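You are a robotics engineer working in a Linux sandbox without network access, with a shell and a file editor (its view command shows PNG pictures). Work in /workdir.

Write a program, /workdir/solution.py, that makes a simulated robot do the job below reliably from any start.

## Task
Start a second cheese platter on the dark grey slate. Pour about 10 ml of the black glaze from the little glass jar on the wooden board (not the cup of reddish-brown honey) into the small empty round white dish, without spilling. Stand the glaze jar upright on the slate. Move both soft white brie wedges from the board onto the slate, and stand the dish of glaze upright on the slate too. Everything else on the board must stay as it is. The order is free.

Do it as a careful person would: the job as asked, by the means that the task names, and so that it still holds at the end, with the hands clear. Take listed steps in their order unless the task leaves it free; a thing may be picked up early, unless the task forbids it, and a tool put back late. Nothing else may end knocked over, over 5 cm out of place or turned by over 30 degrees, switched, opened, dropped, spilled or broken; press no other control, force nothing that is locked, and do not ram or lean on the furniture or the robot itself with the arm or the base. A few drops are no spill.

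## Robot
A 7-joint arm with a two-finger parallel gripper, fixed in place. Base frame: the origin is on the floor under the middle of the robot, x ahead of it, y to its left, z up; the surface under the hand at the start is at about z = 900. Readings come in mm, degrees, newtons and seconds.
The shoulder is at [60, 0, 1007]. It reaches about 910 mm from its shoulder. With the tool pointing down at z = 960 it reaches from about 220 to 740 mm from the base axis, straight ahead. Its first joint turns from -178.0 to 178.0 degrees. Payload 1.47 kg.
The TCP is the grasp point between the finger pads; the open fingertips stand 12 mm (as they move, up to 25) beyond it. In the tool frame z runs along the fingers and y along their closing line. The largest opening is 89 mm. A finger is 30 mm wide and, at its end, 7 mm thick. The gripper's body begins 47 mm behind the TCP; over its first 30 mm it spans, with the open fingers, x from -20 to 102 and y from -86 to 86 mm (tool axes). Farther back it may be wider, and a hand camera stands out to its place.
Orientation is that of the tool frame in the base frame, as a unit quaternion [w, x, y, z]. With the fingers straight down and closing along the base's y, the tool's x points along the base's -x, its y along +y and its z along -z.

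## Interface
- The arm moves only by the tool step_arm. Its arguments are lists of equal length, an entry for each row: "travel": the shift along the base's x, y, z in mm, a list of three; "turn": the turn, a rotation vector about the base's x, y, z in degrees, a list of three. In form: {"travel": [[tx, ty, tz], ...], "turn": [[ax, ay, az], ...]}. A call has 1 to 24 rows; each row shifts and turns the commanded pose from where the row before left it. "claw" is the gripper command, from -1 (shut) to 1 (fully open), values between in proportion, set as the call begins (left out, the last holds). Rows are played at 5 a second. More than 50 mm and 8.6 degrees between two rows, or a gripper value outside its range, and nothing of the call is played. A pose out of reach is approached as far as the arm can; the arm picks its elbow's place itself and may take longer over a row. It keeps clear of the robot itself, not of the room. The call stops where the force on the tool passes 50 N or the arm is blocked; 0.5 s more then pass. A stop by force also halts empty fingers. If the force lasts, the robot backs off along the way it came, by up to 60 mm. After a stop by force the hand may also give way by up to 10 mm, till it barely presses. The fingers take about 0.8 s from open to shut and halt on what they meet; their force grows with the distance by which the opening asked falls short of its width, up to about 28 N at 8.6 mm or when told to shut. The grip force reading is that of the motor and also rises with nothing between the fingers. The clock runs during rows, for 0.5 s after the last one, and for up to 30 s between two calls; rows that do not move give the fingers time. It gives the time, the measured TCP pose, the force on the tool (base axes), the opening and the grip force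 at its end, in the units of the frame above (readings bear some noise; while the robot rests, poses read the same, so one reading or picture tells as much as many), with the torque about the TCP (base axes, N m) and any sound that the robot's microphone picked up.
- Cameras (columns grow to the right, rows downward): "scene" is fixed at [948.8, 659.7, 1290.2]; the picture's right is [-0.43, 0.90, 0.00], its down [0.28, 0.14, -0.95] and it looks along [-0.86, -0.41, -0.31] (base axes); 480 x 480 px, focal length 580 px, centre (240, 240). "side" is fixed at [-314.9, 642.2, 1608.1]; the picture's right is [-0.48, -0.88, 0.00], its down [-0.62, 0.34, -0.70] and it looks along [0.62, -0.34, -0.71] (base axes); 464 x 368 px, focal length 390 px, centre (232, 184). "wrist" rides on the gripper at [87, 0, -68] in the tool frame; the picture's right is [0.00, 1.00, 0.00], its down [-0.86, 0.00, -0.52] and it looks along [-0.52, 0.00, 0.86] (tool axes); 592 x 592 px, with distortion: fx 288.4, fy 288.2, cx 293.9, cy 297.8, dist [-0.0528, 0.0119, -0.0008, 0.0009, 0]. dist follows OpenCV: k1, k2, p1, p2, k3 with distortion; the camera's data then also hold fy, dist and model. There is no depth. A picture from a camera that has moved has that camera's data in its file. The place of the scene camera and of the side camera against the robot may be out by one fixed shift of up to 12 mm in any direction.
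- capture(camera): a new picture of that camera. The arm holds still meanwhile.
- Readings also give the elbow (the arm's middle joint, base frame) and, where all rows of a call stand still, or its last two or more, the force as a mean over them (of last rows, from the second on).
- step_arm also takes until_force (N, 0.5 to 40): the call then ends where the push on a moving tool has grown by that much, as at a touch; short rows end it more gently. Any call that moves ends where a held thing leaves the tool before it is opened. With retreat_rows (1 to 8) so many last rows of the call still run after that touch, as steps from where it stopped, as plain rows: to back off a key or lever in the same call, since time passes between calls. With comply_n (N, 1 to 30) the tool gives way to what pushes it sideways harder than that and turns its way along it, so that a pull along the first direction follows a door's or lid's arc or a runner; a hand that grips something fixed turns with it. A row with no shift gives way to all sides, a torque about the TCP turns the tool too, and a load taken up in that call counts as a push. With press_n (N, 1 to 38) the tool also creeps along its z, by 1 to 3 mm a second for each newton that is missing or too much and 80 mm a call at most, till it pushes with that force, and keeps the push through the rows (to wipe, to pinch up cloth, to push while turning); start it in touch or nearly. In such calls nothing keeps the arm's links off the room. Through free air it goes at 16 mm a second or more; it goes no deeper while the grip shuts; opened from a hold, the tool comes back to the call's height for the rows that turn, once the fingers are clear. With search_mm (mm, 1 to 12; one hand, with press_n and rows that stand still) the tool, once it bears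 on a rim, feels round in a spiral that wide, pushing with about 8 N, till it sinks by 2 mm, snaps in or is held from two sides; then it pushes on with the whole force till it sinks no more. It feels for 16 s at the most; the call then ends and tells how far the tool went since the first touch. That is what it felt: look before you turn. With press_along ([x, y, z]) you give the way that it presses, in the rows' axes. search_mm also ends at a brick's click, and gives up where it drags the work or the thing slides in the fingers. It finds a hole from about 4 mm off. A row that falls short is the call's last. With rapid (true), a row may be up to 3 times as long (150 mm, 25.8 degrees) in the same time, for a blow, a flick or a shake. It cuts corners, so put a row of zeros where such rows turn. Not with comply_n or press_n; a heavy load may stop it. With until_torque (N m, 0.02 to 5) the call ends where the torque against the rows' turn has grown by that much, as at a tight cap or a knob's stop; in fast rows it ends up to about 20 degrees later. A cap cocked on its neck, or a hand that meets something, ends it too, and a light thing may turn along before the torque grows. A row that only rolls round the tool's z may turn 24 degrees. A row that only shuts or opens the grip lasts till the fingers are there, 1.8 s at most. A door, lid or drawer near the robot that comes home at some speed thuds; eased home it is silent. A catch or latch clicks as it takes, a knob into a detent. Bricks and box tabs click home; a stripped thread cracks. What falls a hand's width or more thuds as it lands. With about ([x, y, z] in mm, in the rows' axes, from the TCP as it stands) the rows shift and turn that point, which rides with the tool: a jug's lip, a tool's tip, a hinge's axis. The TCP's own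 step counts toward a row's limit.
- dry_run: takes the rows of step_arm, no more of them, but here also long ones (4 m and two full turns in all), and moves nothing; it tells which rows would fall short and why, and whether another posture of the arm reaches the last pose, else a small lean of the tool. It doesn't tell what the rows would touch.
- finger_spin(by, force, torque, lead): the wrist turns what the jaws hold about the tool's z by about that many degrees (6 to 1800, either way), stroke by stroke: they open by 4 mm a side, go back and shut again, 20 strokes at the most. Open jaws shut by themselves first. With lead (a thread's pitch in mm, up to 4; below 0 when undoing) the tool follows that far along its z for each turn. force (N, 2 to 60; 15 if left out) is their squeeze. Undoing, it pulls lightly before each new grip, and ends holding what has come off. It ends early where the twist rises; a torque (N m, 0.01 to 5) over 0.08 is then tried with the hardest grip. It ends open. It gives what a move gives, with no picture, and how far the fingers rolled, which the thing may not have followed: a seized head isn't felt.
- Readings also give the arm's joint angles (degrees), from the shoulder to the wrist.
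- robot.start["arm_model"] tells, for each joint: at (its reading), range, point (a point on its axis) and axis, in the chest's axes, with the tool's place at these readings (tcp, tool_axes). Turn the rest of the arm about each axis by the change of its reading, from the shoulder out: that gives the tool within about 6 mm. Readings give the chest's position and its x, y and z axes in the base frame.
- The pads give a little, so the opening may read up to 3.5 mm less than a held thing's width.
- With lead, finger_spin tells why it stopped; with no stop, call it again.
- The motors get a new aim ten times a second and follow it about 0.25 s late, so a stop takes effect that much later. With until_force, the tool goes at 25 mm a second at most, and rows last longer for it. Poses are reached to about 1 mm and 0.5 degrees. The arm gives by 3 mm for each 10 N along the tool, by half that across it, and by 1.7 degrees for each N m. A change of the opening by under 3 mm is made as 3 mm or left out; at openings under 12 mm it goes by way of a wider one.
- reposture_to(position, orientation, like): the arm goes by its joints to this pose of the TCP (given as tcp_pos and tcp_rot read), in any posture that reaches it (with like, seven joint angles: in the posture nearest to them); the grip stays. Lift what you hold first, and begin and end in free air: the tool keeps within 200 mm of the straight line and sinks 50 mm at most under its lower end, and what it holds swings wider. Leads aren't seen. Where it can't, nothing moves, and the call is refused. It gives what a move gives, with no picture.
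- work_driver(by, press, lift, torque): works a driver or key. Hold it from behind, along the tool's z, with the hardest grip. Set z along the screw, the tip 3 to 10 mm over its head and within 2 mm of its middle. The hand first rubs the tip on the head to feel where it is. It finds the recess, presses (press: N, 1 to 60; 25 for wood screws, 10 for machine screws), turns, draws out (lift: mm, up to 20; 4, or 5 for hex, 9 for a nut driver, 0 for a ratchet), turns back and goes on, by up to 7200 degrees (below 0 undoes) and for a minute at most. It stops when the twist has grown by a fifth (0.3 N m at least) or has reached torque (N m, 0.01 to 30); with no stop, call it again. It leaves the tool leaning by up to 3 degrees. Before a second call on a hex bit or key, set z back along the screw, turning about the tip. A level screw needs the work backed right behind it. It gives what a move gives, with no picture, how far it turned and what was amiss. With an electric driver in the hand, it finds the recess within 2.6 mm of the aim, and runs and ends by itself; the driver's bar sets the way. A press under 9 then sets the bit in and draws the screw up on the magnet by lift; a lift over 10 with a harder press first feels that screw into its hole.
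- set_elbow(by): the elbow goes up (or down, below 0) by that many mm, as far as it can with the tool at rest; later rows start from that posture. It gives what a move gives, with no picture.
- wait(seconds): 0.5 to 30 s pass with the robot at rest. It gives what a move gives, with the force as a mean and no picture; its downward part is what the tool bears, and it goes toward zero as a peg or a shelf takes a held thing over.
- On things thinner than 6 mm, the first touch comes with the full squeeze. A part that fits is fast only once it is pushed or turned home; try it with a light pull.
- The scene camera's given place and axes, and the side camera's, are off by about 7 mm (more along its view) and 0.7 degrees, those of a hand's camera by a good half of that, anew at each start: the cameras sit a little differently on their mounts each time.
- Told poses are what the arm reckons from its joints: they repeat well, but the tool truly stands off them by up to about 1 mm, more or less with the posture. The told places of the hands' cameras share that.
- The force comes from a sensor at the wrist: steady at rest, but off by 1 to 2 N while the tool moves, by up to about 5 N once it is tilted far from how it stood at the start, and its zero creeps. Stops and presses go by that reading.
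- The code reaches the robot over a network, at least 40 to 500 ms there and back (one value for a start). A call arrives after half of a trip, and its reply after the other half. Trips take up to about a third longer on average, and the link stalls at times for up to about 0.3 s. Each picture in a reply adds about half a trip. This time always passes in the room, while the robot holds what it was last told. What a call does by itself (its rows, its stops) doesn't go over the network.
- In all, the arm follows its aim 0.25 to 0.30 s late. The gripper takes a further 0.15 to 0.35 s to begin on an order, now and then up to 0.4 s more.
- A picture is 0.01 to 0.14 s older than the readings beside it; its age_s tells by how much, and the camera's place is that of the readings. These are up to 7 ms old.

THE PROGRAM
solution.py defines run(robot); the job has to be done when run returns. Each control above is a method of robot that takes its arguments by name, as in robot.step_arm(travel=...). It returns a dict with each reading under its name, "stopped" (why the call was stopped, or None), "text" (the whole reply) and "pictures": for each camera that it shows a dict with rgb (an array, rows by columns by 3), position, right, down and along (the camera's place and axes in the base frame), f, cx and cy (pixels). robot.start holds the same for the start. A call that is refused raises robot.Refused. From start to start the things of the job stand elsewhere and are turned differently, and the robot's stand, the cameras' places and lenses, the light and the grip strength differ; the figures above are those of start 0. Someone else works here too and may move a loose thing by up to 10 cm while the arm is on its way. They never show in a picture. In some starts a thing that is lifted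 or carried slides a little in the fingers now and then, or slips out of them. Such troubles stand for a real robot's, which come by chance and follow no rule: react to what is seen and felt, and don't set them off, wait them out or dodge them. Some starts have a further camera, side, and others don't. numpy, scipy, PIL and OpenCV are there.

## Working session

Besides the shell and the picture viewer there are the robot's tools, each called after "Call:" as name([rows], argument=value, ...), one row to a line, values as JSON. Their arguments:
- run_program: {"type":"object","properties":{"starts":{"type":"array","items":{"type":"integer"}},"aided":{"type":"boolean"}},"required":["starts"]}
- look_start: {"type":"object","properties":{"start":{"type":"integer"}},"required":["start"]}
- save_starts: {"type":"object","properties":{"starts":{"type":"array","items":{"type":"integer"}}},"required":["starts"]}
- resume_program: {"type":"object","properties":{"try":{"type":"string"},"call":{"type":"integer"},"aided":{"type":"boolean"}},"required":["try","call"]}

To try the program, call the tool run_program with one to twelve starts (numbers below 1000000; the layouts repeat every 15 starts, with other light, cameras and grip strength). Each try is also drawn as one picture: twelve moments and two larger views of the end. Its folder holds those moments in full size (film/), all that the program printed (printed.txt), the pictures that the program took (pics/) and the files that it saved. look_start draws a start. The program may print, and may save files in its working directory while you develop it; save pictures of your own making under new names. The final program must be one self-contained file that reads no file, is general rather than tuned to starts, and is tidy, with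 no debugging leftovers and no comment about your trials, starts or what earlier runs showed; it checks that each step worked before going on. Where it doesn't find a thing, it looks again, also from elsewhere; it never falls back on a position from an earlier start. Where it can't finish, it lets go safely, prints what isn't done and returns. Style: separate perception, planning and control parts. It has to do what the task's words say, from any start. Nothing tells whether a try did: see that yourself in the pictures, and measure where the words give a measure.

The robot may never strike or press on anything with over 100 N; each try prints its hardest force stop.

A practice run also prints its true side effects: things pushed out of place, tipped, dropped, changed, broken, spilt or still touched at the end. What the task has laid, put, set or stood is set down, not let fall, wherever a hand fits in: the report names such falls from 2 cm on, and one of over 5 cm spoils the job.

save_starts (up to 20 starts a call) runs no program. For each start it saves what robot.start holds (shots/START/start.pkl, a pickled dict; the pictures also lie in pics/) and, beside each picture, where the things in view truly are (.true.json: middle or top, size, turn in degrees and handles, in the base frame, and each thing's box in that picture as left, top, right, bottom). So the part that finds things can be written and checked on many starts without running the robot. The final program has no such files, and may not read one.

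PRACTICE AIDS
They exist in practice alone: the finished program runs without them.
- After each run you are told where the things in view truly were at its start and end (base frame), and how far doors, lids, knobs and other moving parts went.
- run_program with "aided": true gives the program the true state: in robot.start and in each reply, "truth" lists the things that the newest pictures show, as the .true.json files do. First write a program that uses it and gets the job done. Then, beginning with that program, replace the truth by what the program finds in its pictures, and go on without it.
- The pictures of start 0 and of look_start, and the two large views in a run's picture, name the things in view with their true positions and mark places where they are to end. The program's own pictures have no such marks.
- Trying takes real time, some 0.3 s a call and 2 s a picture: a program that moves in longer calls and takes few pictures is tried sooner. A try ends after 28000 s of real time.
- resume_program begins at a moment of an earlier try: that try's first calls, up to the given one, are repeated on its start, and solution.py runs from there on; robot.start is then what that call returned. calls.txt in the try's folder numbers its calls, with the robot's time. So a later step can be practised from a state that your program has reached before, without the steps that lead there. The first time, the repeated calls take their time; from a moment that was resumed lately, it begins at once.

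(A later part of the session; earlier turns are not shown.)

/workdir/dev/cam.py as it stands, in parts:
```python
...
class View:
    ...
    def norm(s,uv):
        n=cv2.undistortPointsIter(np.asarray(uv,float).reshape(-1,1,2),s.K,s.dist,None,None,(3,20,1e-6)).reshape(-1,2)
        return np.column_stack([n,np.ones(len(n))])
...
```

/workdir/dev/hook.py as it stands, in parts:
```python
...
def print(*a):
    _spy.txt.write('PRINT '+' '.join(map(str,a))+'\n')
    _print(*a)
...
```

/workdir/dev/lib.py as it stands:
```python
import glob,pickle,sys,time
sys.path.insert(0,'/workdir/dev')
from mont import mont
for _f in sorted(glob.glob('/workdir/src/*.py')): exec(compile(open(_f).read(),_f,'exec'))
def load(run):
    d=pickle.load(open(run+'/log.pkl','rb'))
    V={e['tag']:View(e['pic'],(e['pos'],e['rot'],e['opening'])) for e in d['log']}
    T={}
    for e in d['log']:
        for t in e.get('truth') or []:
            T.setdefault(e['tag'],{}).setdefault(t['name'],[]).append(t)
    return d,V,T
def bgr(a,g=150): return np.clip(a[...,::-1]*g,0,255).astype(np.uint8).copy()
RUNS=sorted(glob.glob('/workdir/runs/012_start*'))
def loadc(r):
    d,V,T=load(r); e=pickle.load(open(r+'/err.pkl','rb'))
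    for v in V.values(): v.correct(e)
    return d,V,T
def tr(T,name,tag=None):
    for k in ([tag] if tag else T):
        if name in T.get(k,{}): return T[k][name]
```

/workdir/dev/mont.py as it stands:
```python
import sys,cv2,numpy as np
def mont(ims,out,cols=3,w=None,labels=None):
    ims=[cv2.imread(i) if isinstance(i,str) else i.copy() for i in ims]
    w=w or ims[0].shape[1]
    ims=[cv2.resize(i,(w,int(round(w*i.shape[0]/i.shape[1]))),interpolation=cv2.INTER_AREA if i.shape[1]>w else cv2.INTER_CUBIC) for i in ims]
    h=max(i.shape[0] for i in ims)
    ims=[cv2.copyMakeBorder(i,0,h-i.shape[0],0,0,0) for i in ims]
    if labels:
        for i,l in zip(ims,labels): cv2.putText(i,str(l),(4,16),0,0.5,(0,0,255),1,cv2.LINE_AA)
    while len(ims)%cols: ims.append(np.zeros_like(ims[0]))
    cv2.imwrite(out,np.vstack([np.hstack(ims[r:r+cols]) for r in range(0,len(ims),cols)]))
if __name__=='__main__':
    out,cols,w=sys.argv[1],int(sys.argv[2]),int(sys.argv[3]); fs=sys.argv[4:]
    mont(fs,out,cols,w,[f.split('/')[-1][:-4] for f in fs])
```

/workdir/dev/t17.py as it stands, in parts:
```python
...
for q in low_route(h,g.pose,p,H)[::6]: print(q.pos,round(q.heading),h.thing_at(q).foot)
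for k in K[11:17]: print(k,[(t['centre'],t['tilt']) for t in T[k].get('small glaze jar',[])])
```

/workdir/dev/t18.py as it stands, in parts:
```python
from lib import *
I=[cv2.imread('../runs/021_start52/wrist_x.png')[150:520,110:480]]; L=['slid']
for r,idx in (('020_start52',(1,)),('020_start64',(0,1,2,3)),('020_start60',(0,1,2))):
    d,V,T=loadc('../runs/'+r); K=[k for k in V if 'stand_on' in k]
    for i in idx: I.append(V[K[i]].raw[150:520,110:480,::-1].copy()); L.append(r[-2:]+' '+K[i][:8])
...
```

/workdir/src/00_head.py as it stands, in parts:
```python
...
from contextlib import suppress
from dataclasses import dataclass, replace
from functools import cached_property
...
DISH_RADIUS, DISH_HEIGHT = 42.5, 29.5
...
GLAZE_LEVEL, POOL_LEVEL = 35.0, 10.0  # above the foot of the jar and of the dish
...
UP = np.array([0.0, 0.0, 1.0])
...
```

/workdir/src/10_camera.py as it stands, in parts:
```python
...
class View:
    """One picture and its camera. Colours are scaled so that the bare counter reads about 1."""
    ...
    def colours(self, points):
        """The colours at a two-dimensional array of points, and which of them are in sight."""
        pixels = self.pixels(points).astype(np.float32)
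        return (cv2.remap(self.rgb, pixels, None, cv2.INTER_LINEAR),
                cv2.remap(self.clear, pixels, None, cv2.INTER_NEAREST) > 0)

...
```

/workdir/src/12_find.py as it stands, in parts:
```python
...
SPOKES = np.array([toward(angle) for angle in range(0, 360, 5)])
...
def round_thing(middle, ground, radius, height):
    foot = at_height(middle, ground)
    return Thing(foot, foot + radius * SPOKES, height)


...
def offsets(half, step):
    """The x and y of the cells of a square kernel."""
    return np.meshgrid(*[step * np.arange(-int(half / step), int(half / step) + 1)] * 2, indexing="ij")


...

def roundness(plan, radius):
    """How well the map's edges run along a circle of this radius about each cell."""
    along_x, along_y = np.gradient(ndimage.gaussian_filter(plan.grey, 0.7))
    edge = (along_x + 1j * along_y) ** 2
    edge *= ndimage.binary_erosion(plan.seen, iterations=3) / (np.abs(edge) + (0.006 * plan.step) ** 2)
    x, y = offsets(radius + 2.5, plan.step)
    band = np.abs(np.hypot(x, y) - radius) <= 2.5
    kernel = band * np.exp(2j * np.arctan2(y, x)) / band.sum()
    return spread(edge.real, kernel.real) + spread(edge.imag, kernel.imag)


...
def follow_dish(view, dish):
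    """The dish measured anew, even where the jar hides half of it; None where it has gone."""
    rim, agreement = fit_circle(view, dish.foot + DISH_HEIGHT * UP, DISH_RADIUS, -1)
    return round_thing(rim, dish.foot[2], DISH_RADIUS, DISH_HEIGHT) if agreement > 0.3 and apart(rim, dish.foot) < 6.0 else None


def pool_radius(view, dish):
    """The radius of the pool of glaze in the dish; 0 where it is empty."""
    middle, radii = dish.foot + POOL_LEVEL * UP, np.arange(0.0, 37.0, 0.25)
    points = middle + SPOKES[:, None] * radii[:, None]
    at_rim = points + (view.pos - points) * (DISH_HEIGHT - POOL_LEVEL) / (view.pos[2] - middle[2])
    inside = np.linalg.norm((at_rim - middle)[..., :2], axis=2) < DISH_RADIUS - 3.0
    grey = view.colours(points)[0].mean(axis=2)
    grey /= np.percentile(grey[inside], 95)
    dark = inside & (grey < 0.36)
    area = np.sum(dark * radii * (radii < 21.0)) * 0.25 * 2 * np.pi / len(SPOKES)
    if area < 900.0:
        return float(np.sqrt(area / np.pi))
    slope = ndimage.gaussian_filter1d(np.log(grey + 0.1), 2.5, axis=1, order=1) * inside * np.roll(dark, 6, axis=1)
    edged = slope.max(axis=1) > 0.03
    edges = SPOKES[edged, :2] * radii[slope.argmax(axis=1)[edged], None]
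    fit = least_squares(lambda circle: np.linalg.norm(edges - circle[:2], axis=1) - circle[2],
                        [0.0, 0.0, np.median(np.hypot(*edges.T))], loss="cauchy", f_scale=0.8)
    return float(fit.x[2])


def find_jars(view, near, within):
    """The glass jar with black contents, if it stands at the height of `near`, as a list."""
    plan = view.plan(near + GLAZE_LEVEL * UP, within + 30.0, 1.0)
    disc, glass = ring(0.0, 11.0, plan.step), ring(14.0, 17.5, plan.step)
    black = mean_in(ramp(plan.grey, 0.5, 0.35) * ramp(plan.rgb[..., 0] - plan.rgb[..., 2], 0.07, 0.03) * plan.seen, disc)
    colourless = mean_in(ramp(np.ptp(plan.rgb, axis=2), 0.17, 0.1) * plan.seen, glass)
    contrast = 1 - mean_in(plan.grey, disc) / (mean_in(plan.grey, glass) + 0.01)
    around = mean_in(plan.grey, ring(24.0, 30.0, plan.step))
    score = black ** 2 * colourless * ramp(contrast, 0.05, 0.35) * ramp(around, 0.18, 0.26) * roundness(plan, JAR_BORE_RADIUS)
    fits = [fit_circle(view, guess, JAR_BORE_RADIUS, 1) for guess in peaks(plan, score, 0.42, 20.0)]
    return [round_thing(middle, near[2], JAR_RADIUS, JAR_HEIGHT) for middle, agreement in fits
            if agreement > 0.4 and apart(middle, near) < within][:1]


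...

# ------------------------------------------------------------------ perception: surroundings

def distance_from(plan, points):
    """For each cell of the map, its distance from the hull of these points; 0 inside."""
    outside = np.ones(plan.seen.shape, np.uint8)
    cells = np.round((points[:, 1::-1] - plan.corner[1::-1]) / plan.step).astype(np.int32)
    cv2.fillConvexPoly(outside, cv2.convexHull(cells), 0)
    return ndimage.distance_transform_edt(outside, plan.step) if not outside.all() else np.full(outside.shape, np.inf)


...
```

View /workdir/tmp/a.png

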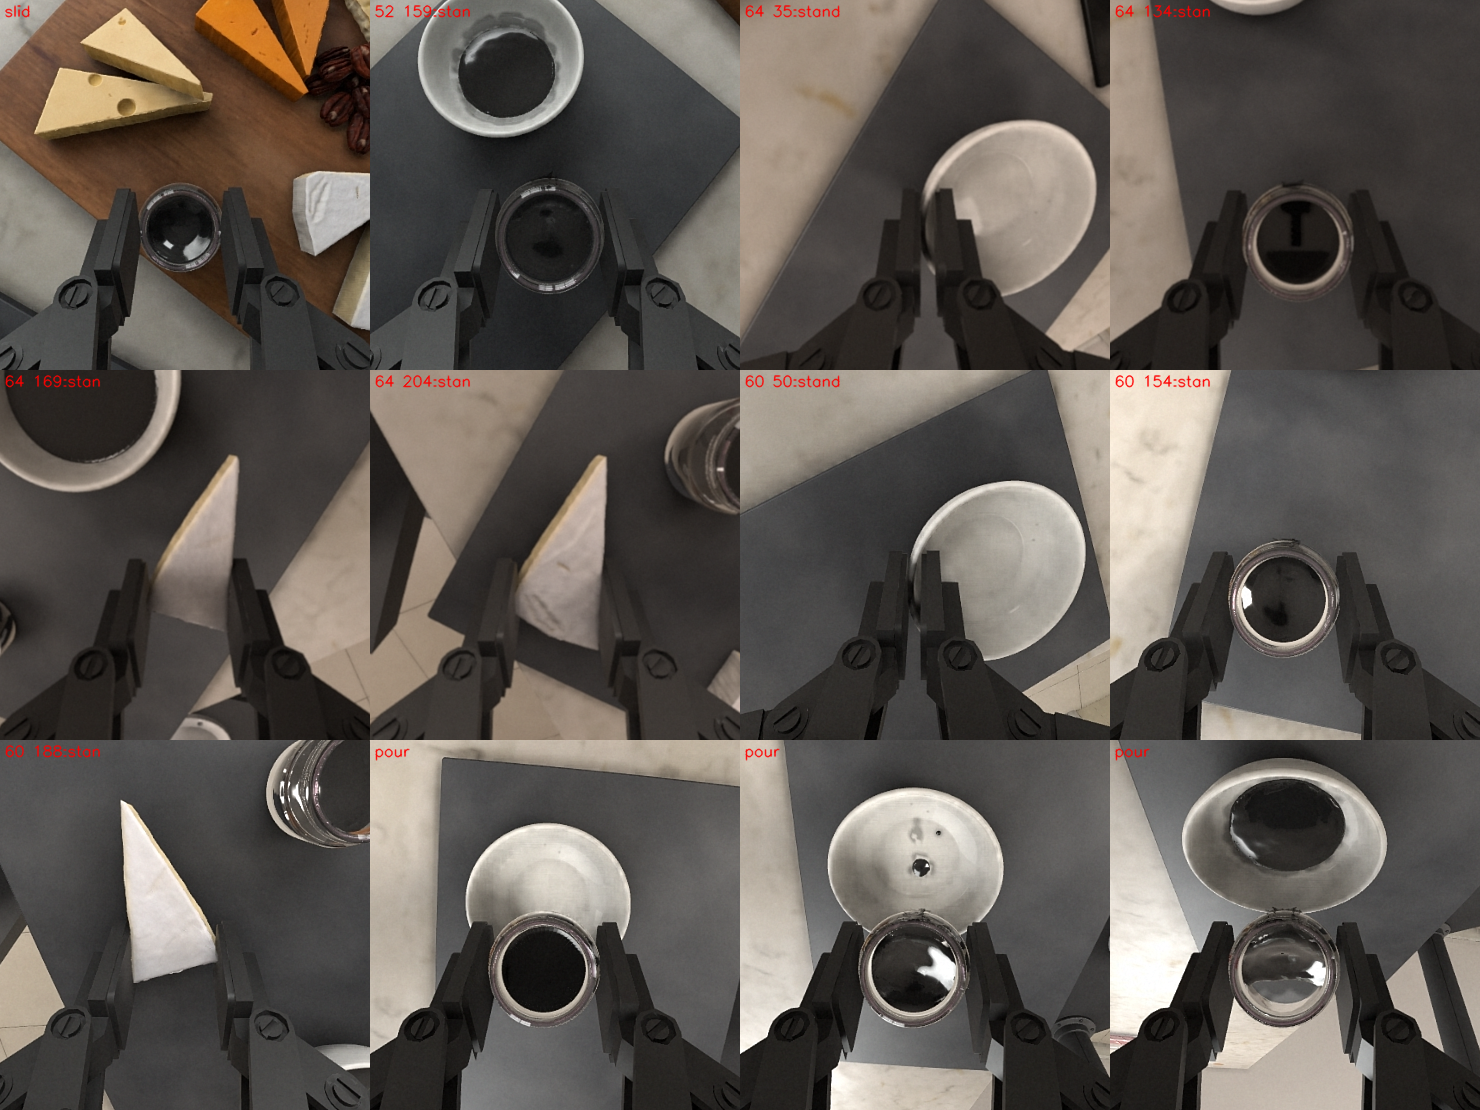

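```bash
cd /workdir && cp -r src tmp/src_v2 && python - <<'E'
def sub(f,a,b):
    s=open(f).read(); assert s.count(a)==1,(f,a,s.count(a)); open(f,'w').write(s.replace(a,b))
def between(f,a,b,new):
    s=open(f).read(); i=s.index(a); j=s.index(b,i) if b else len(s); open(f,'w').write(s[:i]+new+s[j:])
f='src/12_find.py'
between(f,'def roundness(plan','    x, y = offsets(radius + 2.5','''def edge_field(plan):
    """The map's edges as complex numbers of about unit size, the same for either side being brighter."""
    along_x, along_y = np.gradient(ndimage.gaussian_filter(plan.grey, 0.7))
    edge = (along_x + 1j * along_y) ** 2
    return edge * ndimage.binary_erosion(plan.seen, iterations=3) / (np.abs(edge) + (0.006 * plan.step) ** 2)


def roundness(plan, radius):
    """How well the map's edges run along a circle of this radius about each cell."""
    edge = edge_field(plan)
''')
between(f,'def pool_radius(','def find_jars(','''def pool_radius(view, dish):
    """The radius of the pool of glaze in the dish, by its outer edge since glare may cover half of it."""
    middle, radii = dish.foot + POOL_LEVEL * UP, np.arange(0.0, 37.0, 0.25)
    points = middle + SPOKES[:, None] * radii[:, None]
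    at_rim = points + (view.pos - points) * (DISH_HEIGHT - POOL_LEVEL) / (view.pos[2] - middle[2])
    inside = np.linalg.norm((at_rim - middle)[..., :2], axis=2) < DISH_RADIUS - 3.0
    grey = view.colours(points)[0].mean(axis=2)
    grey /= np.percentile(grey[inside & (radii > 28.0)], 90)
    dark = inside & (grey < 0.36)
    area = np.sum(dark * radii * (radii < 21.0)) * 0.25 * 2 * np.pi / len(SPOKES)
    outermost = np.max(dark * radii, axis=1, keepdims=True)
    slope = ndimage.gaussian_filter1d(np.log(grey + 0.1), 2.5, axis=1, order=1) * inside * (np.abs(radii - outermost) < 2.0)
    edged = (slope.max(axis=1) > 0.03) & dark.any(axis=1)
    if area < 400.0 or edged.sum() < 20:
        return float(np.sqrt(area / np.pi))
    edges = SPOKES[edged, :2] * radii[slope.argmax(axis=1)[edged], None]
    fit = least_squares(lambda circle: np.linalg.norm(edges - circle[:2], axis=1) - circle[2],
                        [0.0, 0.0, np.median(np.hypot(*edges.T))], loss="cauchy", f_scale=0.8)
    return float(fit.x[2])


''')
sub(f,'''# ------------------------------------------------------------------ perception: surroundings
''','''def slide_of(thing, gripped, later):
    """The shift of a held thing in the fingers, from the picture that was taken as it was gripped
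    to a later one. It is found by matching the edge of its top, and given as if it still stood there."""
    later = copy(later)
    later.pos, later.rot = gripped.pos, gripped.rot
    top, step, leeway = thing.foot + thing.height * UP, 0.5, 14.0
    half = np.ceil(np.linalg.norm(thing.outline - thing.foot, axis=1).max()) + 3.0

    def layers(edge):
        return np.dstack([edge.real, edge.imag]).astype(np.float32)

    plan = gripped.plan(top, half, step)
    from_outline = distance_from(plan, thing.outline)
    rim = (from_outline < 2.0) & (ndimage.distance_transform_edt(from_outline == 0.0, step) < 9.0)
    pattern = layers(edge_field(plan) * rim)
    drops = np.arange(-6.0, 37.0, 2.0)
    match = np.array([cv2.matchTemplate(layers(edge_field(later.plan(top - drop * UP, half + leeway, step))), pattern, cv2.TM_CCORR)
                      for drop in drops])
    drop, row, column = np.unravel_index(match.argmax(), match.shape)
    return np.array([row * step - leeway, column * step - leeway, -drops[drop]])


# ------------------------------------------------------------------ perception: surroundings
''')
sub('src/00_head.py','from dataclasses import','from copy import copy\nfrom dataclasses import')
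E
cd dev; cat > t19.py <<'E'
from lib import *
import re
for r in sys.argv[1:]:
    d,V,T=loadc(r); old=re.findall(r'PRINT pour (\S+) (\S+)',open(r+'/trace.txt').read()); o=[]
    for k,(a,b) in zip([k for k in V if 'pour' in k],old):
        v=V[k]; t=tr(T,'dip dish',k); D=follow_dish(v,round_thing(np.array(t[0]['centre']),909,42.5,29.5))
        if not D: o.append('--'); continue
        x=pool_radius(v,D)
        if x>14 or float(b)>14: o.append(f"{float(a):.0f}:{x:.1f}"+(f"({b})" if abs(x-float(b))>0.4 else ''))
    print(r[-2:],' '.join(o))
E
python t19.py ../runs/020_* ../runs/018_start{43,46,47,49,50,51,53,54,55,57,59} ../runs/016_start{31,33,35,41}
cat > t20.py <<'E'
from lib import *
np.set_printoptions(precision=0,suppress=True)
def ref(d,V,T,k):
    e=[e for e in d['log'] if e['tag']==k][0]; c=np.array(T[k]['small glaze jar'][0]['centre']); return V[k],round_thing(c,c[2]-19.5,21.,39.)
for r in sys.argv[1:]:
    d,V,T=loadc(r); k=[k for k in V if 'stand_on' in k][1]; v,th=ref(d,V,T,k); t0=time.time()
    K=[k for k in V if 'pour' in k][::2]
    print(r[-2:],' '.join(str(slide_of(th,v,V[q])) for q in K).replace('. ',' ').replace('.]',']').replace('  ',' '),round((time.time()-t0)/len(K),2))
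    if r.endswith('020_start52'):
        w=copy(v); e=[e for e in d['log'] if e['tag']==k][0]; p=dict(e['pic']); p['rgb']=cv2.imread('../runs/021_start52/wrist_x.png')[...,::-1]
        print('slid',slide_of(th,v,View(p,(e['pos'],e['rot'],36.8))))
E
python t20.py ../runs/020_*
```

```text
52 46:17.5(16.8) 48:18.6 50:21.2 52:24.5 54:23.9 56:26.9 58:27.7 60:27.7 61:27.5
60 46:15.7(16.5) 48:20.6(19.2) 50:22.5(22.0) 52:24.7 54:24.9 56:26.5(25.8) 58:27.6 60:27.9(27.3) 61:27.7(27.3)
61 46:14.2 48:20.2(19.5) 50:22.8(20.6) 52:21.6(20.0) 54:26.4 56:26.9 58:26.7 59:27.9
62 44:14.1(13.0) 46:15.9 48:17.9 50:22.4(21.8) 52:22.3(21.7) 54:26.2 56:26.9 58:26.8 59:27.7
63 46:17.0(16.1) 48:20.1 50:22.5 52:21.2(19.2) 54:25.4 56:26.5 58:26.4 59:27.8
64 46:18.4(16.5) 48:20.7 50:22.7(22.2) 52:22.0 54:25.9(16.7) 56:26.1 58:27.8(14.5) 60:28.0(16.0) 61:27.9(16.1) 63:28.5
65 44:14.4(13.5) 46:18.1(16.7) 48:17.2(15.1) 50:22.5 52:24.9(16.7) 54:25.0 56:27.0(15.5) 58:27.0(15.9) 60:27.7 62:27.4(15.9) 64:27.9 65:27.8
66 46:16.0(15.5) 48:18.9 50:16.1(16.9) 52:23.7 54:25.5 56:25.3 58:27.7 59:27.1
43 46:15.2(14.6) 48:17.4 50:23.1 52:23.7 54:26.4 56:26.8 58:26.6 59:27.7
46 46:13.8(14.7) 48:21.1 50:22.9 52:22.2 54:26.5 56:27.0 58:26.6 59:28.1
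47 46:16.2(15.0) 48:20.0(19.1) 50:22.3(21.0) 52:21.6(20.7) 54:25.8 56:27.2 58:27.0 59:27.5
49 48:19.0 50:22.1(20.4) 52:21.0(20.0) 54:25.2 56:25.1 58:27.6 59:27.7
50 46:14.1(12.9) 48:18.2(16.1) 50:21.6(21.2) 52:21.1 54:23.6 56:23.4(22.9) 58:26.8 60:27.4 62:27.5 63:27.5
51 44:14.1(13.3) 46:15.4 48:17.4 50:24.1 52:24.6 54:24.9 56:24.9 58:27.5 60:27.8 62:27.3 63:27.9(27.5)
53 52:19.2(18.7) 54:21.9 56:23.5 58:25.4 60:26.4 62:26.2 63:27.4
54 44:15.0(14.0) 46:16.6 48:20.3(19.5) 50:21.9(21.4) 52:21.5 54:26.0 56:26.8 58:27.3 59:27.6
55 46:16.1(14.8) 48:20.4(19.6) 50:22.4 52:21.9 54:26.2 56:27.3 58:27.1 59:27.7
57 46:15.9(15.2) 48:19.5(19.0) 50:22.6(21.6) 52:22.3(21.4) 54:26.1 56:27.3 58:26.9 59:27.7
59 44:14.1(13.2) 46:16.8(15.7) 48:20.0(17.2) 50:23.2(21.9) 52:21.8(21.0) 54:25.0 56:24.6 58:27.7 60:27.6 62:27.7 63:27.5
31 44:15.1(14.6) 46:16.5(15.7) 48:17.9 50:22.9 52:24.2 54:24.3 56:27.3 58:27.9 60:27.8 62:27.8
33 46:15.4 48:20.9(19.1) 50:19.0 52:24.1 54:25.9 56:25.2(24.3) 58:27.4 60:27.8
35 46:15.8(15.2) 48:18.3(17.7) 50:22.7(21.4) 52:22.1(21.1) 54:25.8 56:26.7 58:26.8 60:27.7
41 46:14.7 48:20.0(19.3) 50:22.2(21.2) 52:21.4(20.9) 54:26.2 56:26.5 58:26.7 60:27.7
52 [ 0 -2 -4] [ 0 0 -0] [ 0 -2 -6] [ -0 -6 -16] [ 0 -6 -16] [-0 -2 -4] [ -1 -6 -16] [ 0 -6 -16] [ 3 -8 -28] [ 0 -6 -16] 0.12
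slid [  0.  -0. -28.]
60 [-1 0 -4] [ -2  0 -10] [ -2  0 -10] [ -2  0 -10] [-2 0 -8] [-0 0 -2] [ -3 -1 -14] [ -5  1 -18] [ -4  1 -12] [ -4  2 -16] [ -4  0 -14] 0.11
61 [ -1 -2 -10] [ -3 -2 -18] [-1 -2 -6] [ -2 -4 -12] [ -6 -4 -30] [ -4 -4 -26] [ -7 -4 -36] [ -6 -6 -36] [ -4 -6 -22] [ -6 -4 -26] 0.12
62 [-2 2 -8] [ -2  2 -10] [ -4  4 -20] [ -4  4 -18] [ -2  3 -12] [ -4  4 -18] [ -4  3 -14] [ -4  4 -16] [ -6  4 -22] [ -5  4 -20] 0.11
63 [ 0 -2 -8] [ 0 -2 -8] [ 0 -2 -8] [ 0 -2 -6] [ 1 -6 -18] [ 0 -2 -8] [ 1 -6 -18] [ 2 -6 -20] [ 2 -6 -20] [ 4 -10 -36] 0.11
64 [-2 1 -6] [-2 0 -6] [ -6  2 -22] [ -4  2 -12] [ -4  2 -14] [ -6  3 -18] [ -4  3 -22] [ -6  0 -14] [ -6  2 -16] [ -6  4 -20] 0.11
65 [-2 0 -6] [-0 0 -6] [-2 0 -6] [-2 0 -6] [-2 0 -8] [ -4  0 -10] [ -6  0 -14] [ -5  0 -20] [ -6  1 -16] [ -6  2 -18] [ -4  1 -12] 0.11
66 [-2 0 -6] [-1 0 -4] [-2 0 -4] [-1 0 -4] [ -4  1 -12] [ -4  2 -14] [ -4  1 -12] [ -4  0 -16] [ 0  2 -10] [ 0 -0 -0] 0.12
```

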